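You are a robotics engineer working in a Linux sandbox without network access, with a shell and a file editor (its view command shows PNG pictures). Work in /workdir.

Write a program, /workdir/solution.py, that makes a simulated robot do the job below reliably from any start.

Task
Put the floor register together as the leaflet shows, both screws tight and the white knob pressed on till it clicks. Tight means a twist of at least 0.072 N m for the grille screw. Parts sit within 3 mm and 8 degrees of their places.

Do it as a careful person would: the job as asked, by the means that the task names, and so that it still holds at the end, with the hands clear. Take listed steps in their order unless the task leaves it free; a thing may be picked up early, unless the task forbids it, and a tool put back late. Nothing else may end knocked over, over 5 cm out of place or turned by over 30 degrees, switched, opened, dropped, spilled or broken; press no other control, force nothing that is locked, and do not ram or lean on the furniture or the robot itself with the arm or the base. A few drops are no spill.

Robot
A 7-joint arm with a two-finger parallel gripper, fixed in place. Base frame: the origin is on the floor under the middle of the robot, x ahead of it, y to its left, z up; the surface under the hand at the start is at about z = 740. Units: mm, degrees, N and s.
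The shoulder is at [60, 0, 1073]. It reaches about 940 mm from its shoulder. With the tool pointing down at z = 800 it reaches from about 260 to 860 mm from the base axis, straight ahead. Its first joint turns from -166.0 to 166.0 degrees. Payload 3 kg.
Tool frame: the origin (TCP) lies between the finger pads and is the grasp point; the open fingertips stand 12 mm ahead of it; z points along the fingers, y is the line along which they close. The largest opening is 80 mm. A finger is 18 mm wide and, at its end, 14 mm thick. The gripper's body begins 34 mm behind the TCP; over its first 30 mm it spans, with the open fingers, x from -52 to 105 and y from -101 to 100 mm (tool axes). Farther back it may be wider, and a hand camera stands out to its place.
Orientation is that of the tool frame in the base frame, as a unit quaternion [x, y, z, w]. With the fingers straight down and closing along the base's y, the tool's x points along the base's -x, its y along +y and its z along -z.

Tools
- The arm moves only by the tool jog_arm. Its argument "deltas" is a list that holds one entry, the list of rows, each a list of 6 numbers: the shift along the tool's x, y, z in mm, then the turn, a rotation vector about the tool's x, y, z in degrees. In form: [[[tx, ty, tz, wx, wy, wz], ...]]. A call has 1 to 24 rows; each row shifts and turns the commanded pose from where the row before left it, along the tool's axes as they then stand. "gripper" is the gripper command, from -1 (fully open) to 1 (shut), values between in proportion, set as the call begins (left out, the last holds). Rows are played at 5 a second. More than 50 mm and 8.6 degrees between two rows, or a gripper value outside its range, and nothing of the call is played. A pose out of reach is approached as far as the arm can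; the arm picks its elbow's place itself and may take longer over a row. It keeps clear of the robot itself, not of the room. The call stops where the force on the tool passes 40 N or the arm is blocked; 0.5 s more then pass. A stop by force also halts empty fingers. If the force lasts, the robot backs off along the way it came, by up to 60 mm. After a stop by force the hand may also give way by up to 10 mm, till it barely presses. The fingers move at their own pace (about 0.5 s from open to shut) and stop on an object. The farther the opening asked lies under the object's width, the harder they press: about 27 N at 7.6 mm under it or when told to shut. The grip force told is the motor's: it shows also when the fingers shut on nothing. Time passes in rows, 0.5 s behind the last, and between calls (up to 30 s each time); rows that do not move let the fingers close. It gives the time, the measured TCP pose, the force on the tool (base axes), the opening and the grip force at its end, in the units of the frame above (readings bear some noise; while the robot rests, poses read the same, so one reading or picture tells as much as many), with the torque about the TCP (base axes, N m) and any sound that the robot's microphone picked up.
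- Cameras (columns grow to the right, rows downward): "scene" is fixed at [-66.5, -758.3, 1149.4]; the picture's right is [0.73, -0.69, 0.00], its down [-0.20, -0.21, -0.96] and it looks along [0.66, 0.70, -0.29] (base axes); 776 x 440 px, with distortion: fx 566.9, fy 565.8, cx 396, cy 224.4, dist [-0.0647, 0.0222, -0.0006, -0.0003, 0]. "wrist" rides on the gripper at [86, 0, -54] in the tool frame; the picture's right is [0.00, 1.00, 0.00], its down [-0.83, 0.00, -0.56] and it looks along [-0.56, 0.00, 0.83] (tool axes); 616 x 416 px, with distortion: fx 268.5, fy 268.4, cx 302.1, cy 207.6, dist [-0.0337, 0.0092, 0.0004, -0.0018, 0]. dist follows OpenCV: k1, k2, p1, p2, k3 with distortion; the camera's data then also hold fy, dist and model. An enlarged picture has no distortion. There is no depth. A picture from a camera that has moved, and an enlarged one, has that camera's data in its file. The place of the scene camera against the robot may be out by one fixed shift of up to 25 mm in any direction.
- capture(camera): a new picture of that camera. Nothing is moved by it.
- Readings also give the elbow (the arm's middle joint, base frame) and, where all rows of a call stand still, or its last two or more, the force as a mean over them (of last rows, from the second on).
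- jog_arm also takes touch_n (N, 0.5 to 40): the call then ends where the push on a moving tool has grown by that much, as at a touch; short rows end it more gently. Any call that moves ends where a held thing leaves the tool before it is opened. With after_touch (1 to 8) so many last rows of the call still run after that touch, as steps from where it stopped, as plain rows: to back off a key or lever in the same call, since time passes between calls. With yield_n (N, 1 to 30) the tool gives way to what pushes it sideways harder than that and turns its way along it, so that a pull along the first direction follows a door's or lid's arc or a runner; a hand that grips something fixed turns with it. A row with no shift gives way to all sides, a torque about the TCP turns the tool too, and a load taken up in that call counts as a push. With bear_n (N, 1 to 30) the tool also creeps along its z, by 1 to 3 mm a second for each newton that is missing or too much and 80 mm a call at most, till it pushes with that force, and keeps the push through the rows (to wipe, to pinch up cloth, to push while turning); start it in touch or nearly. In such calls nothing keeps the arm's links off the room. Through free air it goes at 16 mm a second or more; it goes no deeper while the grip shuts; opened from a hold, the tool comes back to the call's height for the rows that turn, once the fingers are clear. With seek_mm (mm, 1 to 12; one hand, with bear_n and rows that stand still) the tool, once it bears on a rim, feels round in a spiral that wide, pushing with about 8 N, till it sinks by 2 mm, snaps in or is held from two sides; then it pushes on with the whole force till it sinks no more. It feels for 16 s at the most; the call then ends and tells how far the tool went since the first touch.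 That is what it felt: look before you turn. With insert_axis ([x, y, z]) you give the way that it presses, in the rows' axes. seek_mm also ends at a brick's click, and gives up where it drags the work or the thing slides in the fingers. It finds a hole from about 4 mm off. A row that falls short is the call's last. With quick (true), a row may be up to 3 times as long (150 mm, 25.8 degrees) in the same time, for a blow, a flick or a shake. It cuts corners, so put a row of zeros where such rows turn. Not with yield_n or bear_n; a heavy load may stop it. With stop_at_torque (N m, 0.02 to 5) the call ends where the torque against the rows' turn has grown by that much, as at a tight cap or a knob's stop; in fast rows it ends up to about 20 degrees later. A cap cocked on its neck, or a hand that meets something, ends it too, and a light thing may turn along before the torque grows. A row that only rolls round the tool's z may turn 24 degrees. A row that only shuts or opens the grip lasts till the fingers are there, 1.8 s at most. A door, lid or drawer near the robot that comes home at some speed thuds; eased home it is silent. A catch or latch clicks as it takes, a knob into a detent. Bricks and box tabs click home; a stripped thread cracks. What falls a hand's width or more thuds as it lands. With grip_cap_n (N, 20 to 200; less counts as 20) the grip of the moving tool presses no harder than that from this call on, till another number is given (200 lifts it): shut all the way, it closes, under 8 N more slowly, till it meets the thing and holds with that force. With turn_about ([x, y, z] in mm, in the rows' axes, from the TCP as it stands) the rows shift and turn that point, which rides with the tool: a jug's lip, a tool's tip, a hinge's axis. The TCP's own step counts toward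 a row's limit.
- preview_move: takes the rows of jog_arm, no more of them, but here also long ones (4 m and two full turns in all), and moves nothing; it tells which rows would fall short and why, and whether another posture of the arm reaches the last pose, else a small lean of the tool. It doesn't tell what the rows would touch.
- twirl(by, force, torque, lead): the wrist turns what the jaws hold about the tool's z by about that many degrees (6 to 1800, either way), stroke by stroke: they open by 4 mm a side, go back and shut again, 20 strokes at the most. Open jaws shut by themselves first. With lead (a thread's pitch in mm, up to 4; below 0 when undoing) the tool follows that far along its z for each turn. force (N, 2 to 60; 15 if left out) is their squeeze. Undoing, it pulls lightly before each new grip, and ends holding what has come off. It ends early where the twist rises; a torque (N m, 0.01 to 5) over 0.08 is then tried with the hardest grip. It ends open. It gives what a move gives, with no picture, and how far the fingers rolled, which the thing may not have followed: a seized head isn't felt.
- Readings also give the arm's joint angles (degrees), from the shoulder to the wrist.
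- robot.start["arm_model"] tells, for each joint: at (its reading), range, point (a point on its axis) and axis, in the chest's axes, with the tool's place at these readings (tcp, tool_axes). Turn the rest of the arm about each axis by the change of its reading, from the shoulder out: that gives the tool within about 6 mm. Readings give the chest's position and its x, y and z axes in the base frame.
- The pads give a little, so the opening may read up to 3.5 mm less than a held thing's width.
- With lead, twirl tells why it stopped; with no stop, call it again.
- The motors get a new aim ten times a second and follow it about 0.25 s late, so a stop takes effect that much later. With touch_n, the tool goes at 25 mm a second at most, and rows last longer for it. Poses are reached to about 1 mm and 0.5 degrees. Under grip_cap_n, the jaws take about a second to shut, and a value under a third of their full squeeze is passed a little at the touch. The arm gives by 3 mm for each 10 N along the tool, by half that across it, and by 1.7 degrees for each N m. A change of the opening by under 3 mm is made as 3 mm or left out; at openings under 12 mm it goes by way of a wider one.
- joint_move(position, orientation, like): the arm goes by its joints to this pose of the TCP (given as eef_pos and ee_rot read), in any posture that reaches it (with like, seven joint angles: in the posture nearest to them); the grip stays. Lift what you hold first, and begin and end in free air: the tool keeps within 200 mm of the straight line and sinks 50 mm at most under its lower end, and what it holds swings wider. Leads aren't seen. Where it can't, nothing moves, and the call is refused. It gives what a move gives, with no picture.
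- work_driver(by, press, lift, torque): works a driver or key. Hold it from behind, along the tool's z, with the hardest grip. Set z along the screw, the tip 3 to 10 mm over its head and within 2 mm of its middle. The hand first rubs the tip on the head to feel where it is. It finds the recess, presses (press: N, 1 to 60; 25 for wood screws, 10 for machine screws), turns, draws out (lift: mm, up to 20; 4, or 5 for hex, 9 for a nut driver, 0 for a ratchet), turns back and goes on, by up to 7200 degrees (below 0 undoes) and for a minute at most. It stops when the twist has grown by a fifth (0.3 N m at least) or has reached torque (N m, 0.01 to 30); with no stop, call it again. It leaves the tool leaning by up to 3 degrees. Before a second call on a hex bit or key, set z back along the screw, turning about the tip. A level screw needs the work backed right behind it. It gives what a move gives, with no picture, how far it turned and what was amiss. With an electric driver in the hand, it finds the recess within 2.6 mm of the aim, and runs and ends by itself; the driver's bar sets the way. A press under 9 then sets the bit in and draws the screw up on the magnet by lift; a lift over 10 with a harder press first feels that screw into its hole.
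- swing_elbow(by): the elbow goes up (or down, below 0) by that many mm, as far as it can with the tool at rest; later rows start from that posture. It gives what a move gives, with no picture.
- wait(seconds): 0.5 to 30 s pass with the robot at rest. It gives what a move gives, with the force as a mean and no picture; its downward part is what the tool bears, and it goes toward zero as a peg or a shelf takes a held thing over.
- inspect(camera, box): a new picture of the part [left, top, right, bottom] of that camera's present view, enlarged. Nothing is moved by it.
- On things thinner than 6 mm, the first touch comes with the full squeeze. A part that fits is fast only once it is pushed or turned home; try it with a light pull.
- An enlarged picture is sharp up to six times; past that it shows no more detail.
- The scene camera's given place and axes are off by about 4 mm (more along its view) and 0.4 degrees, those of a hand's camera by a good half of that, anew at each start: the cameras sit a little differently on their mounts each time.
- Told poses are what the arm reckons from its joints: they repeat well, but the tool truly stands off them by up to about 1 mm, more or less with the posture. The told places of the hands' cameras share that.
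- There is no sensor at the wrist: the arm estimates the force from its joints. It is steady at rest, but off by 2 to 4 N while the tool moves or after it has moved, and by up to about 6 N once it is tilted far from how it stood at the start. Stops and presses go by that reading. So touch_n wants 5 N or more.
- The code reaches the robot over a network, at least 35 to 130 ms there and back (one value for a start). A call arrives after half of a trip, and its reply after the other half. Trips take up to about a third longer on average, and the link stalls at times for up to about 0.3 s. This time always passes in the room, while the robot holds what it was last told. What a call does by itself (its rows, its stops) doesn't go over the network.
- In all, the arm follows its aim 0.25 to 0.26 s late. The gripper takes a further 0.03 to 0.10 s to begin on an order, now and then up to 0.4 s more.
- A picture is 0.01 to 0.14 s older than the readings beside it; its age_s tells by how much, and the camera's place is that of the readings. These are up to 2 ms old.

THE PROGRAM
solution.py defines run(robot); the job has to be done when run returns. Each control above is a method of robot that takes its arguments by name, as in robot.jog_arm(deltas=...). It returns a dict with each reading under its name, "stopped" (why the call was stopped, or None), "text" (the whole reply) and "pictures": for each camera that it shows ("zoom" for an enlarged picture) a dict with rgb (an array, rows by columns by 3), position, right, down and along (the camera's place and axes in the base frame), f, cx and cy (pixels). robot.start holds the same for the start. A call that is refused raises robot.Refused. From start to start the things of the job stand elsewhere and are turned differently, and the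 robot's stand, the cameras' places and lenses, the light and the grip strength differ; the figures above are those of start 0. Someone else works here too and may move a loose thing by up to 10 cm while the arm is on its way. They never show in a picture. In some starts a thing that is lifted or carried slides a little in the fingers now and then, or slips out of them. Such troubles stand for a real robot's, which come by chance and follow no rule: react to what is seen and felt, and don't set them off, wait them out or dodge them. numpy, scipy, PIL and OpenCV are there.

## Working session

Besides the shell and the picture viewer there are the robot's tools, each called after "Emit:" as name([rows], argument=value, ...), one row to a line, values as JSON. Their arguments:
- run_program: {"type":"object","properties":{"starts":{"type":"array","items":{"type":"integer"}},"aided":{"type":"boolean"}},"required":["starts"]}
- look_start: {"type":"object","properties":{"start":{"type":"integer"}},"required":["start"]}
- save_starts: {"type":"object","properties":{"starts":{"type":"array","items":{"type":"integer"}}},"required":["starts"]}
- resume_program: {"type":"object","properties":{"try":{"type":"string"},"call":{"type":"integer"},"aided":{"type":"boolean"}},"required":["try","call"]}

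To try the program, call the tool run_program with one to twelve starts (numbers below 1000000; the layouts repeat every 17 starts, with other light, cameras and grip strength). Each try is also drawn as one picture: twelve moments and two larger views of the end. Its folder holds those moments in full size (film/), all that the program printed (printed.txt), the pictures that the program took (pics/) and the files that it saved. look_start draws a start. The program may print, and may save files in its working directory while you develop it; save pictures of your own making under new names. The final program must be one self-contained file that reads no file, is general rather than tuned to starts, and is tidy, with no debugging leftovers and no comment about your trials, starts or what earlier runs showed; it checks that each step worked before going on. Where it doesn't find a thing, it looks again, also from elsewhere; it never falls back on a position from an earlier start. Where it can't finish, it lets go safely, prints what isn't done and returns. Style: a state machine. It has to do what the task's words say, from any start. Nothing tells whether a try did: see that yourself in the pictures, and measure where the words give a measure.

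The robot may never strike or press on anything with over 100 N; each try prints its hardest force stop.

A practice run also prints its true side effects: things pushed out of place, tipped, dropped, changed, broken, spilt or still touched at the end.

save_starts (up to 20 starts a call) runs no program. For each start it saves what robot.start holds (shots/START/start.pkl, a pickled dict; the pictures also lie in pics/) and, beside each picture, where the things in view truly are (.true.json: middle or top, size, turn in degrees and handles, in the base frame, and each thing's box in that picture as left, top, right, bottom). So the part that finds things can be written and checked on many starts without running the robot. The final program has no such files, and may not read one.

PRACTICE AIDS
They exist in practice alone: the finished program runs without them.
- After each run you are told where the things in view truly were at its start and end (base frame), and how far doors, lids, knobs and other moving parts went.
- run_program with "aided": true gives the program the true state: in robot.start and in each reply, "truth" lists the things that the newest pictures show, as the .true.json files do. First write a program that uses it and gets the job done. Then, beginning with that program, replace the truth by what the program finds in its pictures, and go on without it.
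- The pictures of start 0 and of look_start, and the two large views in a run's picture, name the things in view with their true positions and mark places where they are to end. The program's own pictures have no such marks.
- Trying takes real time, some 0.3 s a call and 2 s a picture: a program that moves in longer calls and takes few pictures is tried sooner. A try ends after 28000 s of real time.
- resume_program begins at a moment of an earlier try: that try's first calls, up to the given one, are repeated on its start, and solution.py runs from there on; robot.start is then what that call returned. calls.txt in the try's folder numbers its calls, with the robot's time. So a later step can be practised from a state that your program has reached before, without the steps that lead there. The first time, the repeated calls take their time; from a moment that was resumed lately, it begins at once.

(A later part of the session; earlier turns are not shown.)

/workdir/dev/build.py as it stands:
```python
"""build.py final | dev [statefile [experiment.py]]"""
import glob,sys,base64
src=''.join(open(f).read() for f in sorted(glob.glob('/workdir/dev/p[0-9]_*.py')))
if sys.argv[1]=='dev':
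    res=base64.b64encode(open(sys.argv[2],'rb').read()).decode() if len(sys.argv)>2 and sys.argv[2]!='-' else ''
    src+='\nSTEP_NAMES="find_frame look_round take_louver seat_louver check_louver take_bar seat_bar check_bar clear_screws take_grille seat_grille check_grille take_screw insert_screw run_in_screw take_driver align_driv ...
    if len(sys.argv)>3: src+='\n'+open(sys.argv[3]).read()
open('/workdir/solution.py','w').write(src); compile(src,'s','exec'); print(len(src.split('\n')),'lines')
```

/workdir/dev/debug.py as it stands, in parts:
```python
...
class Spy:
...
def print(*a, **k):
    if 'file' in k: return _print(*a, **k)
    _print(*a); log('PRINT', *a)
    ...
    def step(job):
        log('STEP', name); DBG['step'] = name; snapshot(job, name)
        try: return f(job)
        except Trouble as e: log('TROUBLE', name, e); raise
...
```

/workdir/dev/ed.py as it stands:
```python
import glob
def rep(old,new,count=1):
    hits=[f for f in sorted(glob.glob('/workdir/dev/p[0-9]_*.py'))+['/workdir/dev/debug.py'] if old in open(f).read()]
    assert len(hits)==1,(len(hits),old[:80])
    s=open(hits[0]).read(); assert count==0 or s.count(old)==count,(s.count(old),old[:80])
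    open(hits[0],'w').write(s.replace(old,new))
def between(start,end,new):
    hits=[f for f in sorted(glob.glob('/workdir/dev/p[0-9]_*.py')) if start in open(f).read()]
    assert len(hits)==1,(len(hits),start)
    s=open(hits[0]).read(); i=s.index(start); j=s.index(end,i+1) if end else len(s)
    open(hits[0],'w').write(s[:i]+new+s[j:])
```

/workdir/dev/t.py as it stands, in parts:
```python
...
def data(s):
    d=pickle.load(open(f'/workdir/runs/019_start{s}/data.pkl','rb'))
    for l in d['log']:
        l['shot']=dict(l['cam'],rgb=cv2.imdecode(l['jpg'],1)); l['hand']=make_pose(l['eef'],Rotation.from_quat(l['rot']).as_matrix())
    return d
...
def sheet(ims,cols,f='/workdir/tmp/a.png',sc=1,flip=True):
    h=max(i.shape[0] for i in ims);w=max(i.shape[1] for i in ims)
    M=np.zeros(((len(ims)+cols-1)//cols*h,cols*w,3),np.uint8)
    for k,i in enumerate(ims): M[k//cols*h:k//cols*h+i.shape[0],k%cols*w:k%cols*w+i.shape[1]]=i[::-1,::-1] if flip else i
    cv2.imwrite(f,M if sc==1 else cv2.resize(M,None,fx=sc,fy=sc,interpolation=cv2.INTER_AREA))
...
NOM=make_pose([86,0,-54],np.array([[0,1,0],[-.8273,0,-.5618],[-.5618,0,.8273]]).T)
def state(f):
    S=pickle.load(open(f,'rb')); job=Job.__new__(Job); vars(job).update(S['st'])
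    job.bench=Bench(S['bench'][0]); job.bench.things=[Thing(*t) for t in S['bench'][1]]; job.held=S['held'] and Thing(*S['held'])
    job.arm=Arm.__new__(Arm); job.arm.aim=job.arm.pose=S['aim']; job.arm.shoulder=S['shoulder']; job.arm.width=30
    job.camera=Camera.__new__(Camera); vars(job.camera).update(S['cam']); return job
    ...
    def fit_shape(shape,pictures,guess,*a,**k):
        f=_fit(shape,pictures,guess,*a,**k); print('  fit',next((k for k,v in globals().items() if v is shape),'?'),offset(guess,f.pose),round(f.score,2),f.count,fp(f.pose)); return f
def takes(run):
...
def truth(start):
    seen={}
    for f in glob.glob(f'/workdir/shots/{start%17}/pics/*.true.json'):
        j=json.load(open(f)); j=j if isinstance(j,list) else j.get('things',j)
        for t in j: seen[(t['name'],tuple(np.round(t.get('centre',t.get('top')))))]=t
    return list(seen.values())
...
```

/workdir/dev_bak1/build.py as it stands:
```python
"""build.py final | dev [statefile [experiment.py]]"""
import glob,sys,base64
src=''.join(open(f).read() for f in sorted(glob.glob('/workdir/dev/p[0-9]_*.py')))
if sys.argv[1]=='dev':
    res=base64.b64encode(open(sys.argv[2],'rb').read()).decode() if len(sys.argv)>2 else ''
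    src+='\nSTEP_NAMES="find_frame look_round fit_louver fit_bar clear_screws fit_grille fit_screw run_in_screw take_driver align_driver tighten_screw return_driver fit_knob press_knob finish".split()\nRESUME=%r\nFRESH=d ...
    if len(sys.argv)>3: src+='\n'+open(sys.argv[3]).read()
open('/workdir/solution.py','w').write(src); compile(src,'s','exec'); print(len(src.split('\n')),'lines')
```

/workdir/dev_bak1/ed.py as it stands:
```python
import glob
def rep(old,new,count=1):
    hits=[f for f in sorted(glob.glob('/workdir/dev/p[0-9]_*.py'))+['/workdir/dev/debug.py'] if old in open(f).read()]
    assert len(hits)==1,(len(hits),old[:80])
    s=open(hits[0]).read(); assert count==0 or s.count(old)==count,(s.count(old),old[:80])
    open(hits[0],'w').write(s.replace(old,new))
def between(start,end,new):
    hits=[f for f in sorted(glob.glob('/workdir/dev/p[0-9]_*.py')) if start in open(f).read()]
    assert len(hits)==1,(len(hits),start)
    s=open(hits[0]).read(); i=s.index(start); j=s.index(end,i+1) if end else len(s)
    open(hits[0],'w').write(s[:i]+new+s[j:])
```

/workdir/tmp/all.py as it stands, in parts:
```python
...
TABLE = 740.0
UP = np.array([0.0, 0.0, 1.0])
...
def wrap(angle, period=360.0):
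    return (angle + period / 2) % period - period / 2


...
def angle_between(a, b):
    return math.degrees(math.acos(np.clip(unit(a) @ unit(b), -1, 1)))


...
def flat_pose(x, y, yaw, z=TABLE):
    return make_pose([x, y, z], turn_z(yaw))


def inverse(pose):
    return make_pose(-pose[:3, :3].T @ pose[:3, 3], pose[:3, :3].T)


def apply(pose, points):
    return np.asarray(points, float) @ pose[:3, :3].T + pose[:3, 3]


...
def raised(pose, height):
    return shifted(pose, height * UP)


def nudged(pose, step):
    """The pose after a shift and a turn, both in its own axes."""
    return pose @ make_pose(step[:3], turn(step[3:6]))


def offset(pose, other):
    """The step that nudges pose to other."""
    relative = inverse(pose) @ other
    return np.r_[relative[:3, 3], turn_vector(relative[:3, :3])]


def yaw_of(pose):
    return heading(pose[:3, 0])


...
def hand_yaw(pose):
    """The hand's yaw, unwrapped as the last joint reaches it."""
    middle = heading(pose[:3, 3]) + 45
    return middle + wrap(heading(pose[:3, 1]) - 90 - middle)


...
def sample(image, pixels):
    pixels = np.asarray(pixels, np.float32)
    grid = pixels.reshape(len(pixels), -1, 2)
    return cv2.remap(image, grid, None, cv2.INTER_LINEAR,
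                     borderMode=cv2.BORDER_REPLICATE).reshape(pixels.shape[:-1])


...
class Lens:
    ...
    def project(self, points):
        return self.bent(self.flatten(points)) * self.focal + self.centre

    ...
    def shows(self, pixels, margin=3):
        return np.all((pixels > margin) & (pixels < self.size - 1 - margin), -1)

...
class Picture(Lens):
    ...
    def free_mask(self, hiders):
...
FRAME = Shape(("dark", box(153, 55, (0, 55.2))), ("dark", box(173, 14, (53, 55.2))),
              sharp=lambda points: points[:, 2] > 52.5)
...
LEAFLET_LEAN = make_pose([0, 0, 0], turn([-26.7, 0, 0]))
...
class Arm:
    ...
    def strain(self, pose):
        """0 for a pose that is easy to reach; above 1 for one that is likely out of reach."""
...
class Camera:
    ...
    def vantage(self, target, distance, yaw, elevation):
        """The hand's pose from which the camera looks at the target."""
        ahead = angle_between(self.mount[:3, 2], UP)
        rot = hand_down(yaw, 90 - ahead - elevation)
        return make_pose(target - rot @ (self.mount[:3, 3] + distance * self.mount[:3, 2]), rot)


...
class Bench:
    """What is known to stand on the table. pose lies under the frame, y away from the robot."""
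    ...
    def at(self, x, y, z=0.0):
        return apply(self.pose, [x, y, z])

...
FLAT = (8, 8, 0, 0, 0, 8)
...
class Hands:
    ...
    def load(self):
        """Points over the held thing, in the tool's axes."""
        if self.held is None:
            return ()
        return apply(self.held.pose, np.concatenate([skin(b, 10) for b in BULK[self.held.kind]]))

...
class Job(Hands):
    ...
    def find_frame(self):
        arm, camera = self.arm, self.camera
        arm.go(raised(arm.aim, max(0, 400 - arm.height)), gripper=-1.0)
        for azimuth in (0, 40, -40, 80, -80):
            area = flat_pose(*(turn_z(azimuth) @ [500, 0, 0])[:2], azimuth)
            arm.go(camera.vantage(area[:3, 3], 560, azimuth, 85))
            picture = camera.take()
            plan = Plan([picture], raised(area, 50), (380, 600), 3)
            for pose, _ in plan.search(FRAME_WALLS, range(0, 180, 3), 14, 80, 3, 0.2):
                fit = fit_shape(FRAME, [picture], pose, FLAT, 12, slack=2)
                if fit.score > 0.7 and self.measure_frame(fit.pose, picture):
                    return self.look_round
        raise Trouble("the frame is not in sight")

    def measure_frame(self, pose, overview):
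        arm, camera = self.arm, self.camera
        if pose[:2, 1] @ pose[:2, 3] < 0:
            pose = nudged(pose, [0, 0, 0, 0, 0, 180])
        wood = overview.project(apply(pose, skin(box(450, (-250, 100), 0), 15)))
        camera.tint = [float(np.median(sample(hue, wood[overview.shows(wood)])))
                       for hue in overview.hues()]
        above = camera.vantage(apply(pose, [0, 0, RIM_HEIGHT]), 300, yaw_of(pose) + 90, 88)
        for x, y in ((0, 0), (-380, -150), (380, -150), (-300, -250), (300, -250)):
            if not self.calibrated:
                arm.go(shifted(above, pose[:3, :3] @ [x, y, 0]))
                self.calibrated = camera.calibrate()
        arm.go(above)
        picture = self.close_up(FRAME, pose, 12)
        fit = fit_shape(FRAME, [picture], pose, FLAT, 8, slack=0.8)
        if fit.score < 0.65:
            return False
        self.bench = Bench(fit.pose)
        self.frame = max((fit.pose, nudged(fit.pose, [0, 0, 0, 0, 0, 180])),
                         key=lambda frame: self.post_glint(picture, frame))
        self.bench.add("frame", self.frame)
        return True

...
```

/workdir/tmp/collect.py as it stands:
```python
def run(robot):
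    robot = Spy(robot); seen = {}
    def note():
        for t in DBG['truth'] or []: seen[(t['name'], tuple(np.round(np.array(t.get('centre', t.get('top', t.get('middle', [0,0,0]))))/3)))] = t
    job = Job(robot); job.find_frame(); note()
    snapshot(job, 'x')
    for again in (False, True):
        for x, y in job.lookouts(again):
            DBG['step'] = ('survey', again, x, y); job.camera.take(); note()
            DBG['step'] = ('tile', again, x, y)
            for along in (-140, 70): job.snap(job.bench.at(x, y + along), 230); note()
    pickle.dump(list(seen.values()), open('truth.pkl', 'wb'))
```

View /workdir/tmp/a.png

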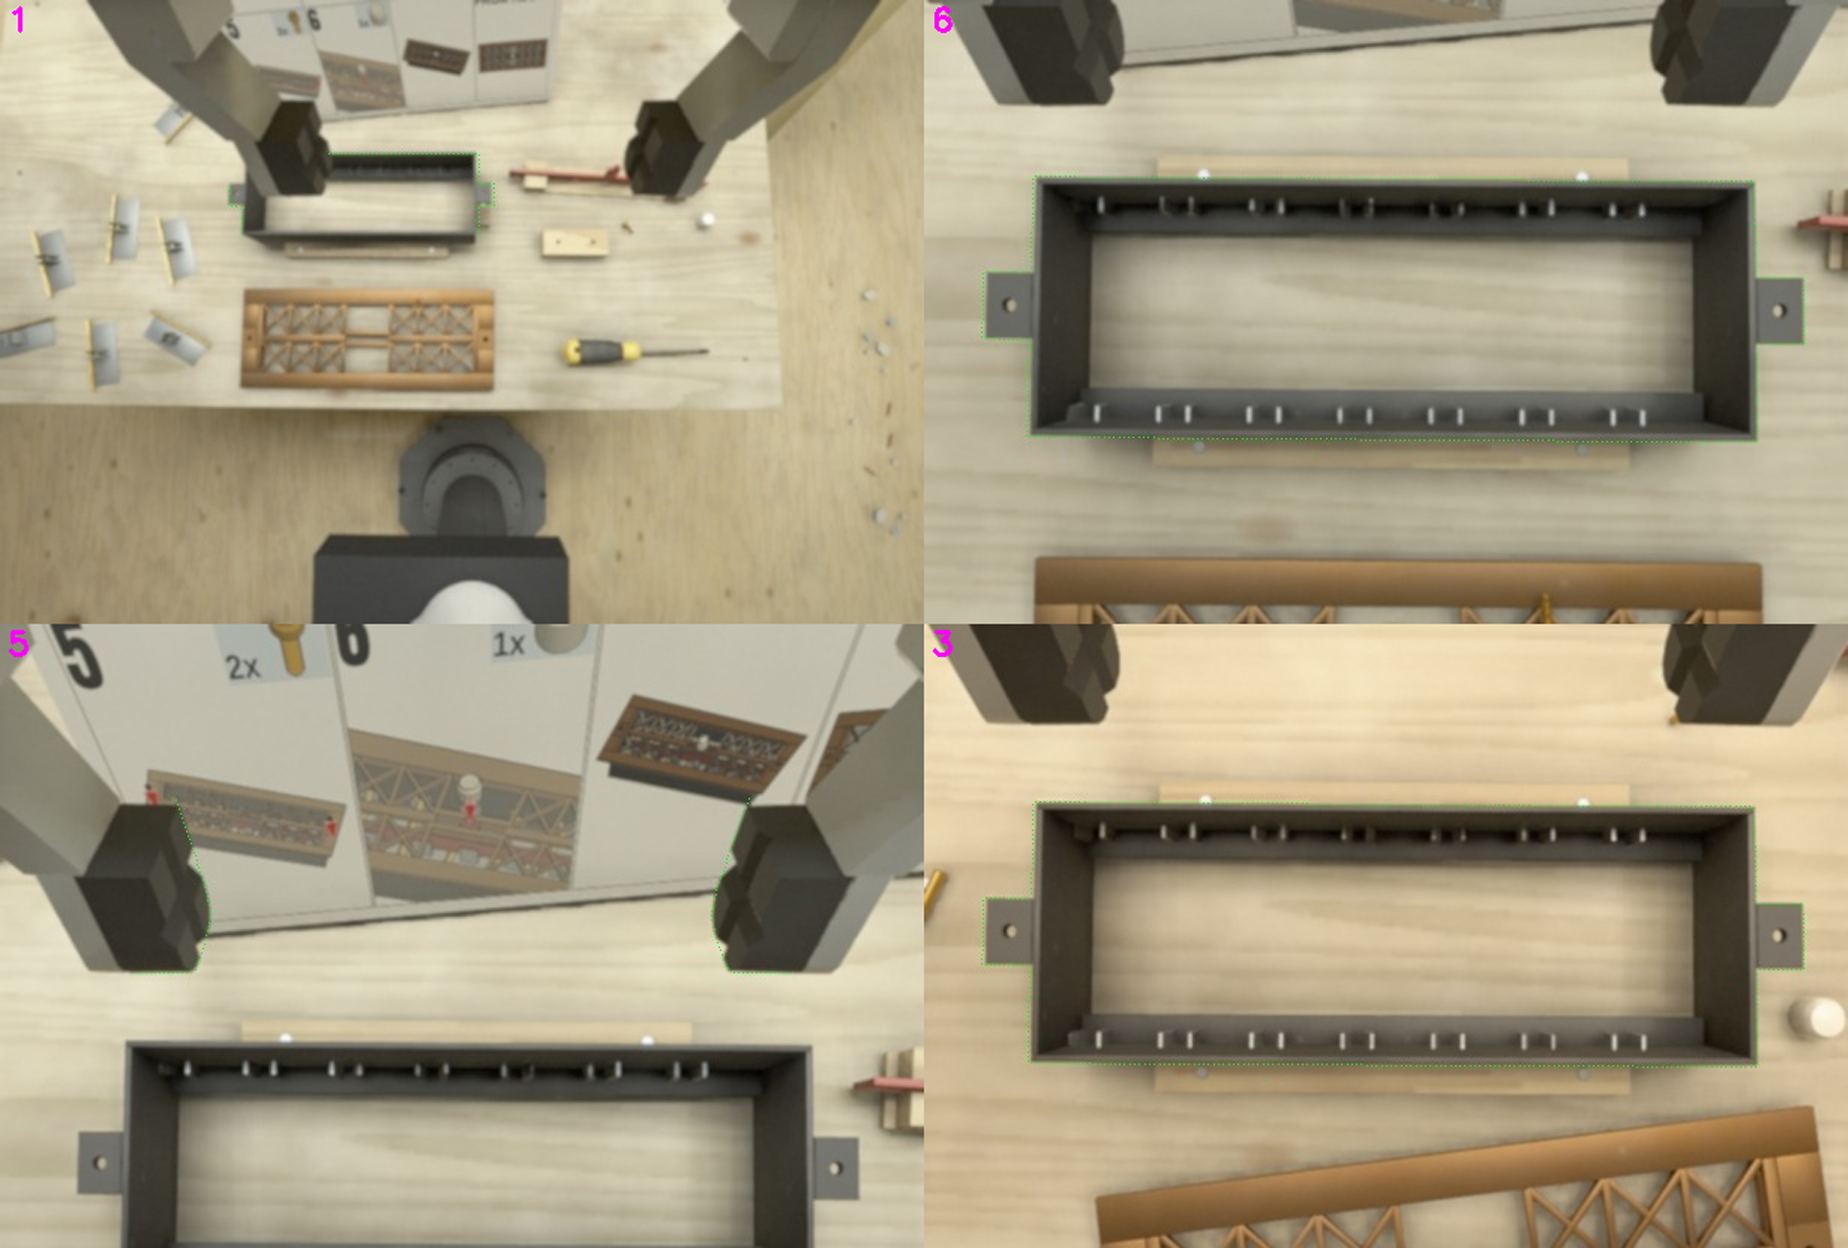

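```bash
cd /workdir && cat > tmp/k.py <<'E'
exec(open('/workdir/dev/t.py').read())
for s in range(119,131):
    T=takes(f'/workdir/runs/042_start{s}'); p=[p for p in T if p.who=='close_up'][0]
    F=[t for t in truth(s) if t['name']=='register frame']
    if not F: F=[t for t in pickle.load(open(f'/workdir/runs/042_start{s}/truth.pkl','rb')) if t['name']=='register frame'] if s!=124 else [dict(centre=[645,150],yaw=-90)]
    F=flat_pose(*F[0]['centre'][:2],F[0]['yaw'])
    out=[]
    for sp in (FLAT,(8,8,3,0,0,8)):
        f=fit_shape(FRAME,[p],nudged(F,[2,-3,0,0,0,1]),sp,8,slack=.8); out+=[offset(F,f.pose)[[0,1,2,5]],round(f.score,2)]
    print(s,*out)
E
python3 tmp/k.py; python3 - <<'E'
import sys; sys.path.insert(0,'/workdir/dev')
from ed import *
rep('''        fit = fit_shape(FRAME, [picture], pose, FLAT, 8, slack=0.8)
        if fit.score < 0.65:
            return False
        self.bench = Bench(fit.pose)
        self.frame = max((fit.pose, nudged(fit.pose, [0, 0, 0, 0, 0, 180])),
''','''        fit = fit_shape(FRAME, [picture], pose, (8, 8, 3, 0, 0, 8), 10, slack=0.8)
        if fit.score < 0.7:
            return False
        pose = raised(fit.pose, TABLE - fit.pose[2, 3])
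        self.bench = Bench(pose)
        self.frame = max((pose, nudged(pose, [0, 0, 0, 0, 0, 180])),
''')
rep("if fit.score > 0.7 and self.measure_frame","if fit.score > 0.55 and self.measure_frame")
E
python3 dev/build.py dev - tmp/collect.py
```

```text
119 [-0.42  0.47  0.   -0.06] 0.74 [-0.37  0.57 -0.63 -0.06] 0.74
120 [ 0.57 -0.1   0.   -0.19] 0.73 [ 0.56 -0.04 -0.49 -0.2 ] 0.73
121 [ 0.32 -1.06  0.    0.07] 0.76 [ 0.34 -0.99 -0.49  0.06] 0.76
122 [-0.88  0.68  0.   -0.11] 0.62 [-0.28  0.9  -1.16 -0.1 ] 0.74
123 [-0.33 -0.21  0.   -0.05] 0.74 [-0.35 -0.17 -0.3  -0.05] 0.74
124 [ 0.99  1.01  0.   -0.07] 0.61 [ 1.64  1.24 -1.25 -0.09] 0.74
125 [ 1.98  0.07  0.   -0.4 ] 0.74 [ 1.98  0.06  0.03 -0.4 ] 0.74
126 [ 0.85  0.75  0.   -0.08] 0.89 [ 0.83  0.77 -0.22 -0.09] 0.89
127 [-0.91  1.09  0.    0.08] 0.73 [-0.9   1.18 -0.59  0.08] 0.73
128 [ 0.37 -0.31  0.   -0.14] 0.7 [ 0.62 -0.17 -0.77 -0.16] 0.73
129 [ 0.18 -1.08  0.    0.1 ] 0.8 [ 0.19 -1.06 -0.19  0.09] 0.8
130 [-0.28  0.41  0.   -0.07] 0.79 [-0.28  0.38  0.21 -0.06] 0.79
1991 lines
```

Emit:
run_program(starts=[131,132,133,134,135,141], aided=true)

```text
start 131: the program ran to its end; ended at 65 s after 66 calls; force stops 0; side effects: none; picture: runs/043_start131/film.png
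truly, at the start (base frame, mm): louver middle [487.0, 535.0, 750.0], turned 157.0 degrees; louver middle [353.0, 334.0, 750.0], turned -15.0 degrees; louver middle [671.0, 276.0, 750.0], turned -7.0 degrees; louver middle [374.0, 496.0, 750.0], turned -18.0 degrees; louver middle [497.0, 277.0, 750.0], turned -103.0 degrees; louver middle [524.0, 352.0, 750.0], turned -90.0 degrees; louver middle [619.0, 477.0, 750.0], turned -53.0 degrees; tie bar middle [575.0, -278.0, 772.0], turned -92.0 degrees; floor grille middle [393.0, 31.0, 745.0], turned -93.0 degrees; grille screw middle [668.0, -34.0, 743.0], turned -123.0 degrees; grille screw middle [463.0, -326.0, 743.0], turned 93.0 degrees; slide knob middle [636.0, -106.0, 749.0], turned -104.0 degrees
truly, at the end (base frame, mm): louver middle [487.0, 535.0, 750.0], turned 157.0 degrees; louver middle [353.0, 334.0, 750.0], turned -15.0 degrees; louver middle [671.0, 276.0, 750.0], turned -7.0 degrees; louver middle [374.0, 496.0, 750.0], turned -18.0 degrees; louver middle [497.0, 277.0, 750.0], turned -103.0 degrees; louver middle [524.0, 352.0, 750.0], turned -90.0 degrees; louver middle [619.0, 477.0, 750.0], turned -53.0 degrees; tie bar middle [575.0, -278.0, 772.0], turned -92.0 degrees; floor grille middle [393.0, 31.0, 745.0], turned -93.0 degrees; grille screw middle [668.0, -34.0, 743.0], turned -123.0 degrees; grille screw middle [463.0, -326.0, 743.0], turned 93.0 degrees; slide knob middle [636.0, -106.0, 749.0], turned -104.0 degrees; slotted block middle [575.0, -278.0, 749.0], turned -92.0 degrees; screw block middle [490.0, -240.0, 749.0], turned -90.0 degrees; cross screwdriver middle [320.0, -289.0, 755.0], turned -97.0 degrees

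start 132: the program ran to its end; ended at 66 s after 66 calls; force stops 0; side effects: none; picture: runs/043_start132/film.png
truly, at the start (base frame, mm): louver middle [384.0, 322.0, 750.0], turned 109.0 degrees; louver middle [498.0, 448.0, 750.0], turned -92.0 degrees; louver middle [345.0, 485.0, 750.0], turned -110.0 degrees; louver middle [500.0, 587.0, 750.0], turned -136.0 degrees; louver middle [496.0, 344.0, 750.0], turned 154.0 degrees; louver middle [660.0, 358.0, 750.0], turned 2.0 degrees; louver middle [590.0, 356.0, 750.0], turned -12.0 degrees; tie bar middle [601.0, -258.0, 772.0], turned -85.0 degrees; floor grille middle [380.0, 61.0, 745.0], turned -97.0 degrees; grille screw middle [390.0, -329.0, 743.0], turned -106.0 degrees; slide knob middle [774.0, -211.0, 749.0], turned -164.0 degrees; register frame middle [545.0, 100.0, 768.0], turned -90.0 degrees
truly, at the end (base frame, mm): louver middle [384.0, 322.0, 750.0], turned 109.0 degrees; louver middle [498.0, 448.0, 750.0], turned -92.0 degrees; louver middle [345.0, 485.0, 750.0], turned -110.0 degrees; louver middle [500.0, 587.0, 750.0], turned -136.0 degrees; louver middle [496.0, 344.0, 750.0], turned 154.0 degrees; louver middle [660.0, 358.0, 750.0], turned 2.0 degrees; louver middle [590.0, 356.0, 750.0], turned -12.0 degrees; tie bar middle [601.0, -258.0, 772.0], turned -85.0 degrees; floor grille middle [380.0, 61.0, 745.0], turned -97.0 degrees; grille screw middle [390.0, -329.0, 743.0], turned -106.0 degrees; grille screw middle [631.0, 2.0, 743.0], turned 21.0 degrees; slide knob middle [774.0, -211.0, 749.0], turned -164.0 degrees; slotted block middle [601.0, -258.0, 749.0], turned -85.0 degrees; screw block middle [490.0, -190.0, 749.0], turned -90.0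 degrees; cross screwdriver middle [341.0, -252.0, 755.0], turned -91.0 degrees

start 133: the program ran to its end; ended at 65 s after 66 calls; force stops 0; side effects: none; picture: runs/043_start133/film.png
truly, at the start (base frame, mm): louver middle [460.0, 284.0, 750.0], turned -84.0 degrees; louver middle [476.0, 359.0, 750.0], turned -86.0 degrees; louver middle [360.0, 320.0, 750.0], turned -11.0 degrees; louver middle [462.0, 481.0, 750.0], turned 64.0 degrees; louver middle [573.0, 526.0, 750.0], turned -16.0 degrees; louver middle [611.0, 398.0, 750.0], turned -89.0 degrees; louver middle [773.0, 327.0, 750.0], turned 99.0 degrees; tie bar middle [707.0, -301.0, 772.0], turned -93.0 degrees; floor grille middle [443.0, 55.0, 745.0], turned -87.0 degrees; grille screw middle [383.0, -89.0, 753.0], turned -144.0 degrees; grille screw middle [648.0, -215.0, 743.0], turned -95.0 degrees; slide knob middle [474.0, -172.0, 749.0], turned 37.0 degrees; register frame middle [595.0, 50.0, 768.0], turned -90.0 degrees
truly, at the end (base frame, mm): louver middle [460.0, 284.0, 750.0], turned -84.0 degrees; louver middle [476.0, 359.0, 750.0], turned -86.0 degrees; louver middle [360.0, 320.0, 750.0], turned -11.0 degrees; louver middle [462.0, 481.0, 750.0], turned 64.0 degrees; louver middle [573.0, 526.0, 750.0], turned -16.0 degrees; louver middle [611.0, 398.0, 750.0], turned -89.0 degrees; louver middle [773.0, 327.0, 750.0], turned 99.0 degrees; tie bar middle [707.0, -301.0, 772.0], turned -93.0 degrees; floor grille middle [443.0, 55.0, 745.0], turned -87.0 degrees; grille screw middle [383.0, -89.0, 753.0], turned -144.0 degrees; grille screw middle [648.0, -215.0, 743.0], turned -95.0 degrees; slide knob middle [474.0, -172.0, 749.0],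 turned 37.0 degrees

start 134: the program ran to its end; ended at 62 s after 66 calls; force stops 0; side effects: none; picture: runs/043_start134/film.png
truly, at the start (base frame, mm): louver middle [343.0, 277.0, 750.0], turned -112.0 degrees; louver middle [397.0, 375.0, 750.0], turned -73.0 degrees; louver middle [421.0, 493.0, 750.0], turned -73.0 degrees; louver middle [360.0, 566.0, 750.0], turned -87.0 degrees; louver middle [654.0, 243.0, 750.0], turned -19.0 degrees; louver middle [495.0, 291.0, 750.0], turned -92.0 degrees; louver middle [594.0, 405.0, 750.0], turned -17.0 degrees; tie bar middle [582.0, -346.0, 772.0], turned -90.0 degrees; floor grille middle [369.0, 45.0, 745.0], turned -87.0 degrees; grille screw middle [485.0, -373.0, 743.0], turned -105.0 degrees; grille screw middle [645.0, -88.0, 743.0], turned 174.0 degrees; slide knob middle [749.0, -312.0, 749.0], turned -167.0 degrees; register frame middle [545.0, 50.0, 768.0], turned -90.0 degrees
truly, at the end (base frame, mm): louver middle [343.0, 277.0, 750.0], turned -112.0 degrees; louver middle [397.0, 375.0, 750.0], turned -73.0 degrees; louver middle [421.0, 493.0, 750.0], turned -73.0 degrees; louver middle [360.0, 566.0, 750.0], turned -87.0 degrees; louver middle [654.0, 243.0, 750.0], turned -19.0 degrees; louver middle [495.0, 291.0, 750.0], turned -92.0 degrees; louver middle [594.0, 405.0, 750.0], turned -17.0 degrees; tie bar middle [582.0, -346.0, 772.0], turned -90.0 degrees; floor grille middle [369.0, 45.0, 745.0], turned -87.0 degrees; grille screw middle [485.0, -373.0, 743.0], turned -105.0 degrees; grille screw middle [645.0, -88.0, 743.0], turned 174.0 degrees; slide knob middle [749.0, -312.0, 749.0], turned -167.0 degrees; slotted block middle [582.0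, -346.0, 749.0], turned -90.0 degrees; screw block middle [490.0, -240.0, 749.0], turned -90.0 degrees; cross screwdriver middle [337.0, -284.0, 755.0], turned -74.0 degrees

start 135: the program crashed; ended at 43 s after 40 calls; force stops 0; side effects: none; picture: runs/043_start135/film.png
truly, at the start (base frame, mm): louver middle [353.0, 407.0, 750.0], turned -84.0 degrees; louver middle [342.0, 487.0, 750.0], turned -87.0 degrees; louver middle [330.0, 578.0, 750.0], turned 87.0 degrees; louver middle [385.0, 648.0, 750.0], turned -93.0 degrees; louver middle [556.0, 460.0, 750.0], turned -93.0 degrees; louver middle [613.0, 636.0, 750.0], turned 173.0 degrees; louver middle [459.0, 716.0, 750.0], turned -94.0 degrees; tie bar middle [584.0, -152.0, 772.0], turned -91.0 degrees; floor grille middle [363.0, 188.0, 745.0], turned -91.0 degrees; grille screw middle [436.0, 19.0, 743.0], turned -15.0 degrees; grille screw middle [343.0, 127.0, 754.0], turned 96.0 degrees; slide knob middle [438.0, -196.0, 749.0], turned -5.0 degrees
truly, at the end (base frame, mm): louver middle [353.0, 407.0, 750.0], turned -84.0 degrees; louver middle [342.0, 487.0, 750.0], turned -87.0 degrees; louver middle [330.0, 578.0, 750.0], turned 87.0 degrees; louver middle [385.0, 648.0, 750.0], turned -93.0 degrees; louver middle [556.0, 460.0, 750.0], turned -93.0 degrees; louver middle [613.0, 636.0, 750.0], turned 173.0 degrees; louver middle [459.0, 716.0, 750.0], turned -94.0 degrees; tie bar middle [584.0, -152.0, 772.0], turned -91.0 degrees; floor grille middle [363.0, 188.0, 745.0], turned -91.0 degrees; grille screw middle [343.0, 127.0, 754.0], turned 96.0 degrees; slide knob middle [438.0, -196.0, 749.0], turned -5.0 degrees; register frame middle [545.0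, 200.0, 768.0], turned -90.0 degrees
Traceback (most recent call last):
  File "solution.py", line 1986, in run
    for x, y in job.lookouts(again):
                ~~~~~~~~~~~~^^^^^^^
  File "solution.py", line 924, in lookouts
    self.face(self.bench.at(*spot), 400 if again else 440,
    ~~~~~~~~~^^^^^^^^^^^^^^^^^^^^^^^^^^^^^^^^^^^^^^^^^^^^^
  File "solution.py", line 900, in face
    self.travel(best[1], width)
    ~~~~~~~~~~~^^^^^^^^^^^^^^^^
  File "solution.py", line 866, in travel
    arm.go(*best, goal, step=40 if self.held is None else 28, **options)
    ~~~~~~^^^^^^^^^^^^^^^^^^^^^^^^^^^^^^^^^^^^^^^^^^^^^^^^^^^^^^^^^^^^^^
  File "solution.py", line 617, in go
    raise Trouble("the arm did not reach its pose")
<run_path>.Trouble: the arm did not reach its pose

start 141: the program crashed; ended at 59 s after 59 calls; force stops 0; side effects: none; picture: runs/043_start141/film.png
truly, at the start (base frame, mm): louver middle [454.0, 423.0, 750.0], turned 151.0 degrees; louver middle [585.0, 428.0, 750.0], turned -74.0 degrees; louver middle [431.0, 528.0, 750.0], turned -81.0 degrees; louver middle [453.0, 649.0, 750.0], turned -165.0 degrees; louver middle [792.0, 437.0, 750.0], turned 50.0 degrees; louver middle [566.0, 612.0, 750.0], turned -70.0 degrees; louver middle [613.0, 510.0, 750.0], turned -90.0 degrees; tie bar middle [681.0, -187.0, 772.0], turned -93.0 degrees; floor grille middle [456.0, 146.0, 745.0], turned -90.0 degrees; grille screw middle [614.0, -219.0, 743.0], turned -80.0 degrees; grille screw middle [501.0, 75.0, 755.0], turned 3.0 degrees; slide knob middle [624.0, -327.0, 749.0], turned -42.0 degrees; register frame middle [645.0, 150.0, 768.0], turned -90.0 degrees
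truly, at the end (base frame, mm): louver middle [454.0, 423.0, 750.0], turned 151.0 degrees; louver middle [585.0, 428.0, 750.0], turned -74.0 degrees; louver middle [431.0, 528.0, 750.0], turned -81.0 degrees; louver middle [453.0, 649.0, 750.0], turned -165.0 degrees; louver middle [792.0, 437.0, 750.0], turned 50.0 degrees; louver middle [566.0, 612.0, 750.0], turned -70.0 degrees; louver middle [613.0, 510.0, 750.0], turned -90.0 degrees; tie bar middle [681.0, -187.0, 772.0], turned -93.0 degrees; floor grille middle [456.0, 146.0, 745.0], turned -90.0 degrees; grille screw middle [614.0, -219.0, 743.0], turned -80.0 degrees; grille screw middle [501.0, 75.0, 755.0], turned 3.0 degrees; slide knob middle [624.0, -327.0, 749.0], turned -42.0 degrees; register frame middle [645.0, 150.0, 768.0], turned -90.0 degrees
Traceback (most recent call last):
  File "solution.py", line 1986, in run
    for x, y in job.lookouts(again):
                ~~~~~~~~~~~~^^^^^^^
  File "solution.py", line 924, in lookouts
    self.face(self.bench.at(*spot), 400 if again else 440,
    ~~~~~~~~~^^^^^^^^^^^^^^^^^^^^^^^^^^^^^^^^^^^^^^^^^^^^^
  File "solution.py", line 899, in face
    raise Trouble("no place to look from")
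<run_path>.Trouble: no place to look from
```

```bash
cd /workdir && tail -5 runs/043_start135/calls.txt; cat runs/043_start135/log.txt | cut -c1-300; cat > tmp/k.py <<'E'
exec(open('/workdir/dev/t.py').read())
d='/workdir/runs/043_start135'
job=state(sorted(glob.glob(d+'/state*.pkl'),key=lambda f:int(f.split('state')[1][:-4]))[-1])
T=takes(d)
for p in T[3::3]: print(p.step,p.hand[:3,3],hand_yaw(p.hand),angle_between(p.hand[:3,2],-UP),job.arm.strain(p.hand))
for spot in [(-300, -120), (-420, 120), (0, 0), (400, 120), (300, -120)]:
    v=job.camera.vantage(job.bench.at(*spot),400,yaw_of(job.bench.pose)+110,85); print(spot,v[:3,3],job.arm.strain(v))
S=pickle.load(open('/workdir/shots/16/start.pkl','rb')); print(S['arm_model'])
E
python3 tmp/k.py
```

```text
36 38.8 s inspect
37 39.9 s wait
38 40.0 s inspect
39 41.8 s jog_arm
40 43.0 s jog_arm
[0 0s] STEP find_frame
[4 7s]   fit#1 FRAME find_frame d [ 0.34 -3.34  0.    0.    0.   -0.1 ] score 0.98 n 87 at [543.34 198.34 740.  ] 89.9
[7 11s]   fit#2 ? calibrate d [-0.56  0.65  2.77  0.    0.    0.08] score 0.80 n 109 at [-0.56  0.65  2.77] 0.1
[10 13s]   fit#3 FRAME measure_frame d [-2.62  0.59 -0.2   0.    0.    0.17] score 0.74 n 442 at [543.94 200.96 739.8 ] -89.9
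('survey', False, 0, 20) [ 575.2  199.9 1085.7] 0.028961773414252434 29.29496953617679 0
('survey', False, 370, -30) [ 524.6 -169.6 1085.7] 0.02896177341425954 29.29496953617679 0
('survey', False, -370, -30) [ 406.1  569.2 1069.4] -0.13273638325301818 9.29225744731899 0
('survey', True, -300, -120) [ 437.4  504.1 1046.5] 19.94657788965563 29.140744751155864 0
(-300, -120) [ 437.46  505.94 1045.97] 0
(-420, 120) [ 677.31  626.24 1045.97] 6.084870798142236
(0, 0) [ 557.83  206.09 1045.97] 0
(400, 120) [ 678.33 -193.76 1045.97] 0.17174616734452003
(300, -120) [ 438.21  -94.06 1045.97] 0
{'at': [13.13, -19.06, 1.04, 143.22, 0.46, 55.7, 14.02], 'range': [[-164.0, 164.0], [-99.0, 99.0], [-164.0, 164.0], [6.0, 174.0], [-164.0, 164.0], [-33.0, 179.0], [-209.0, 119.0]], 'point': [[60.0, 0.0, 0.0], [60.0, 0.0, 0.0], [-40.5, -23.4, 298.7], [35.1, -4.3, 325.6], [388.4, 83.7, 178.3], [388.4, 83.7, 178.3], [474.0, 104.9, 71.5]], 'axis': [[0.0, 0.0, 1.0], [-0.2272, 0.9739, 0.0], [-0.318, -0.0742, 0.9452], [-0.2439, 0.9698, -0.0059], [0.8033, 0.1986, -0.5615], [-0.2396, 0.9709, 0.0006], [0.0022, 0.0012, -1.0]], 'slides': [False, False, False, False, False, False, False], 'tcp': [474.3, 105.0, -28.5], 'tool_axes': [[-1.0, 0.0028, -0.0022], [0.0028, 1.0, 0.0012], [0.0022, 0.0012, -1.0]]}
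```

View /workdir/runs/043_start135/film.png

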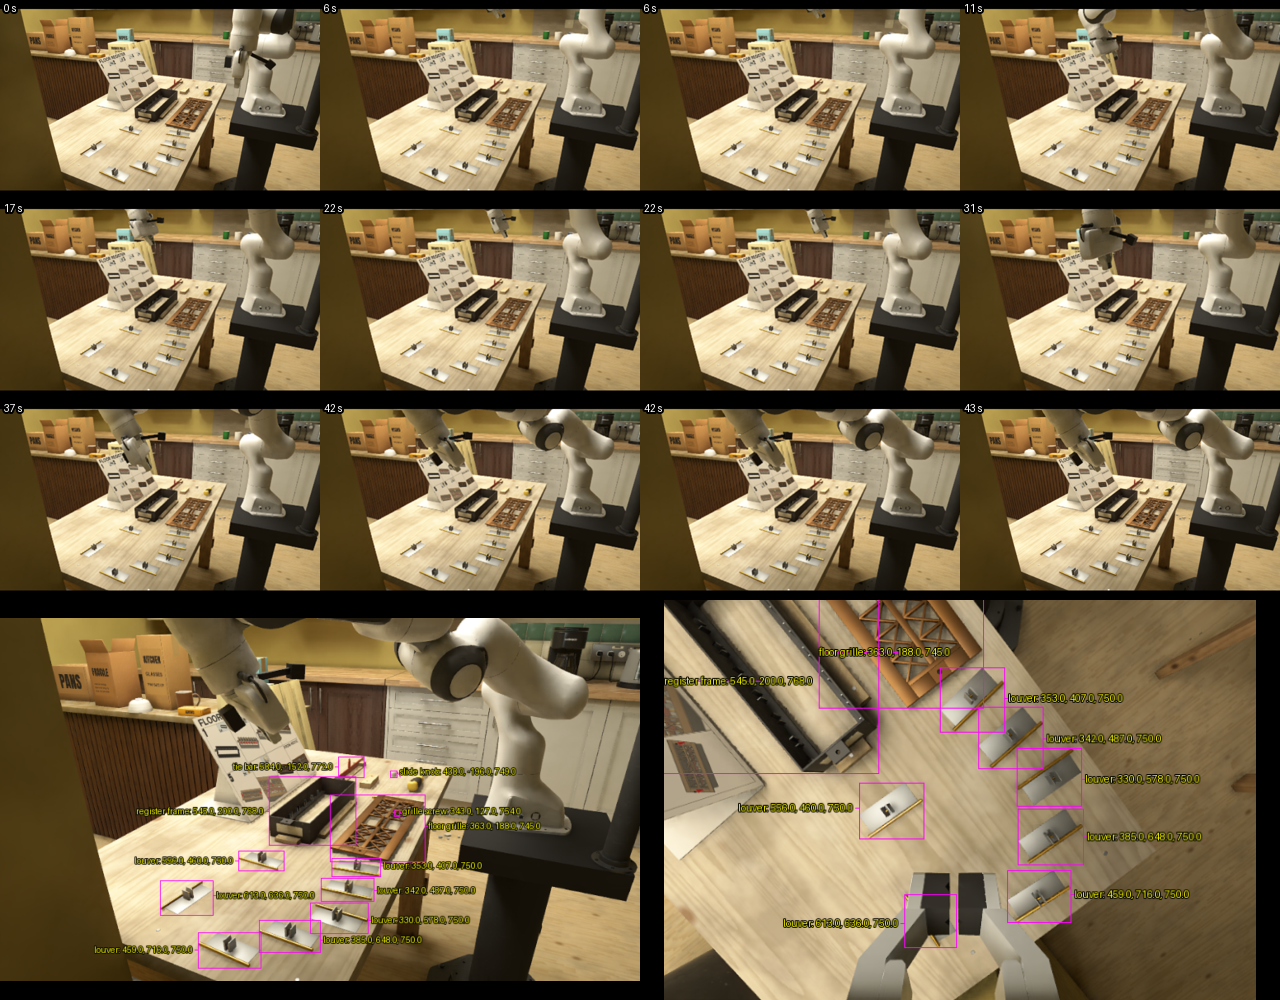

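```bash
cd /workdir && cat >> dev/t.py <<'E'
def collected():
    out=[]
    for d in sorted(glob.glob('/workdir/runs/04[23]_start*')):
        s=int(d.split('start')[1])
        if s==124: continue
        job=state(sorted(glob.glob(d+'/state*.pkl'),key=lambda f:int(f.split('state')[1][:-4]))[-1]) if len(glob.glob(d+'/state*.pkl'))>1 else None
        out.append((s,d))
    return out
def lastjob(d): return state(sorted(glob.glob(d+'/state*.pkl'),key=lambda f:int(f.split('state')[1][:-4]))[-1])
ALL={}
def things(s):
    if not ALL:
        for k in range(17): ALL[k]=truth(k)
        for f in glob.glob('/workdir/runs/04[23]_start*/truth.pkl'): ALL[int(f.split('start')[1].split('/')[0])%17]+=pickle.load(open(f,'rb'))
        for k in range(17):
            try: ALL[k]+=pickle.load(open(f'/workdir/runs/019_start{k}/data.pkl','rb'))['truth']
            except Exception: pass
            u=[]
            for t in ALL[k]:
                if 'centre' in t and not any(v['name']==t['name'] and np.linalg.norm(np.subtract(v['centre'],t['centre']))<15 for v in u): u.append(t)
            ALL[k]=u
    return ALL[s%17]
E
sed -i "s/^def state(f):/def state(f):\n    if pickle.load(open(f,'rb'))['bench'] is None: return None/" dev/t.py
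cat > tmp/k.py <<'E'
exec(open('/workdir/dev/t.py').read())
ims=[]
for s,d in collected():
    job=lastjob(d); L=[t for t in things(s) if t['name']=='leaflet']
    if not L: print(s,'no leaflet'); continue
    L=L[0]; pose=nudged(flat_pose(*L['centre'][:2],L['yaw']),[0,-96,0,0,0,0])
    print(s,apply(inverse(job.bench.pose),pose[:3,3]),round(wrap(L['yaw']-yaw_of(job.bench.pose))),L.get('size'))
    if s in (119,121,122,126,129,133):
        S=[p for p in takes(d) if p.who=='run' and not p.step[1]]
        g=np.stack(np.meshgrid(np.arange(-260,260,1.),[0],np.arange(310,-40,-1.)),-1)[0].transpose(1,0,2)
        w=apply(pose@LEAFLET_LEAN,g); acc=np.zeros(g.shape);n=np.zeros(g.shape[:2])
        for p in S:
            px=p.project(w); m=(sample(p.free_mask([]),px)>.99)*p.shows(px)
            acc+=np.dstack([sample(p.rgb[...,k].astype(np.float32),px) for k in (2,1,0)])*m[...,None]; n+=m
        ims.append((acc/np.maximum(n,1)[...,None]).astype(np.uint8))
sheet(ims,3,flip=False)
E
python3 tmp/k.py
```

```text
119 [ 17.94 175.56   0.  ] 1 [420.0, 193.0, 265.0]
120 [  5.23 154.14   0.  ] -1 [420.0, 193.0, 265.0]
121 [105.85 122.06   0.  ] 3 [420.0, 193.0, 265.0]
122 [ -8.39 177.66   0.  ] 0 [420.0, 193.0, 265.0]
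123 [ 67.19 158.27   0.  ] 0 [420.0, 193.0, 265.0]
125 [ 69.8  172.43   0.  ] 0 [420.0, 193.0, 265.0]
126 [  9.59 166.44   0.  ] 3 [420.0, 193.0, 265.0]
127 [  6.16 166.9    0.  ] 0 [420.0, 193.0, 265.0]
128 [-85.44 169.11   0.  ] -1 [420.0, 193.0, 265.0]
129 [ 86.69 112.95   0.  ] 1 [420.0, 193.0, 265.0]
130 [ 63.47 107.32   0.  ] 7 [420.0, 193.0, 265.0]
131 [-26.91 178.06   0.  ] -2 [420.0, 193.0, 265.0]
132 [-61.79 170.64   0.  ] 5 [420.0, 193.0, 265.0]
133 [  7.61 159.31   0.  ] 1 [420.0, 193.0, 265.0]
134 [ 40.26 168.78   0.  ] 0 [420.0, 193.0, 265.0]
135 [100.82 140.95   0.  ] 1 [420.0, 193.0, 265.0]
141 no leaflet
```

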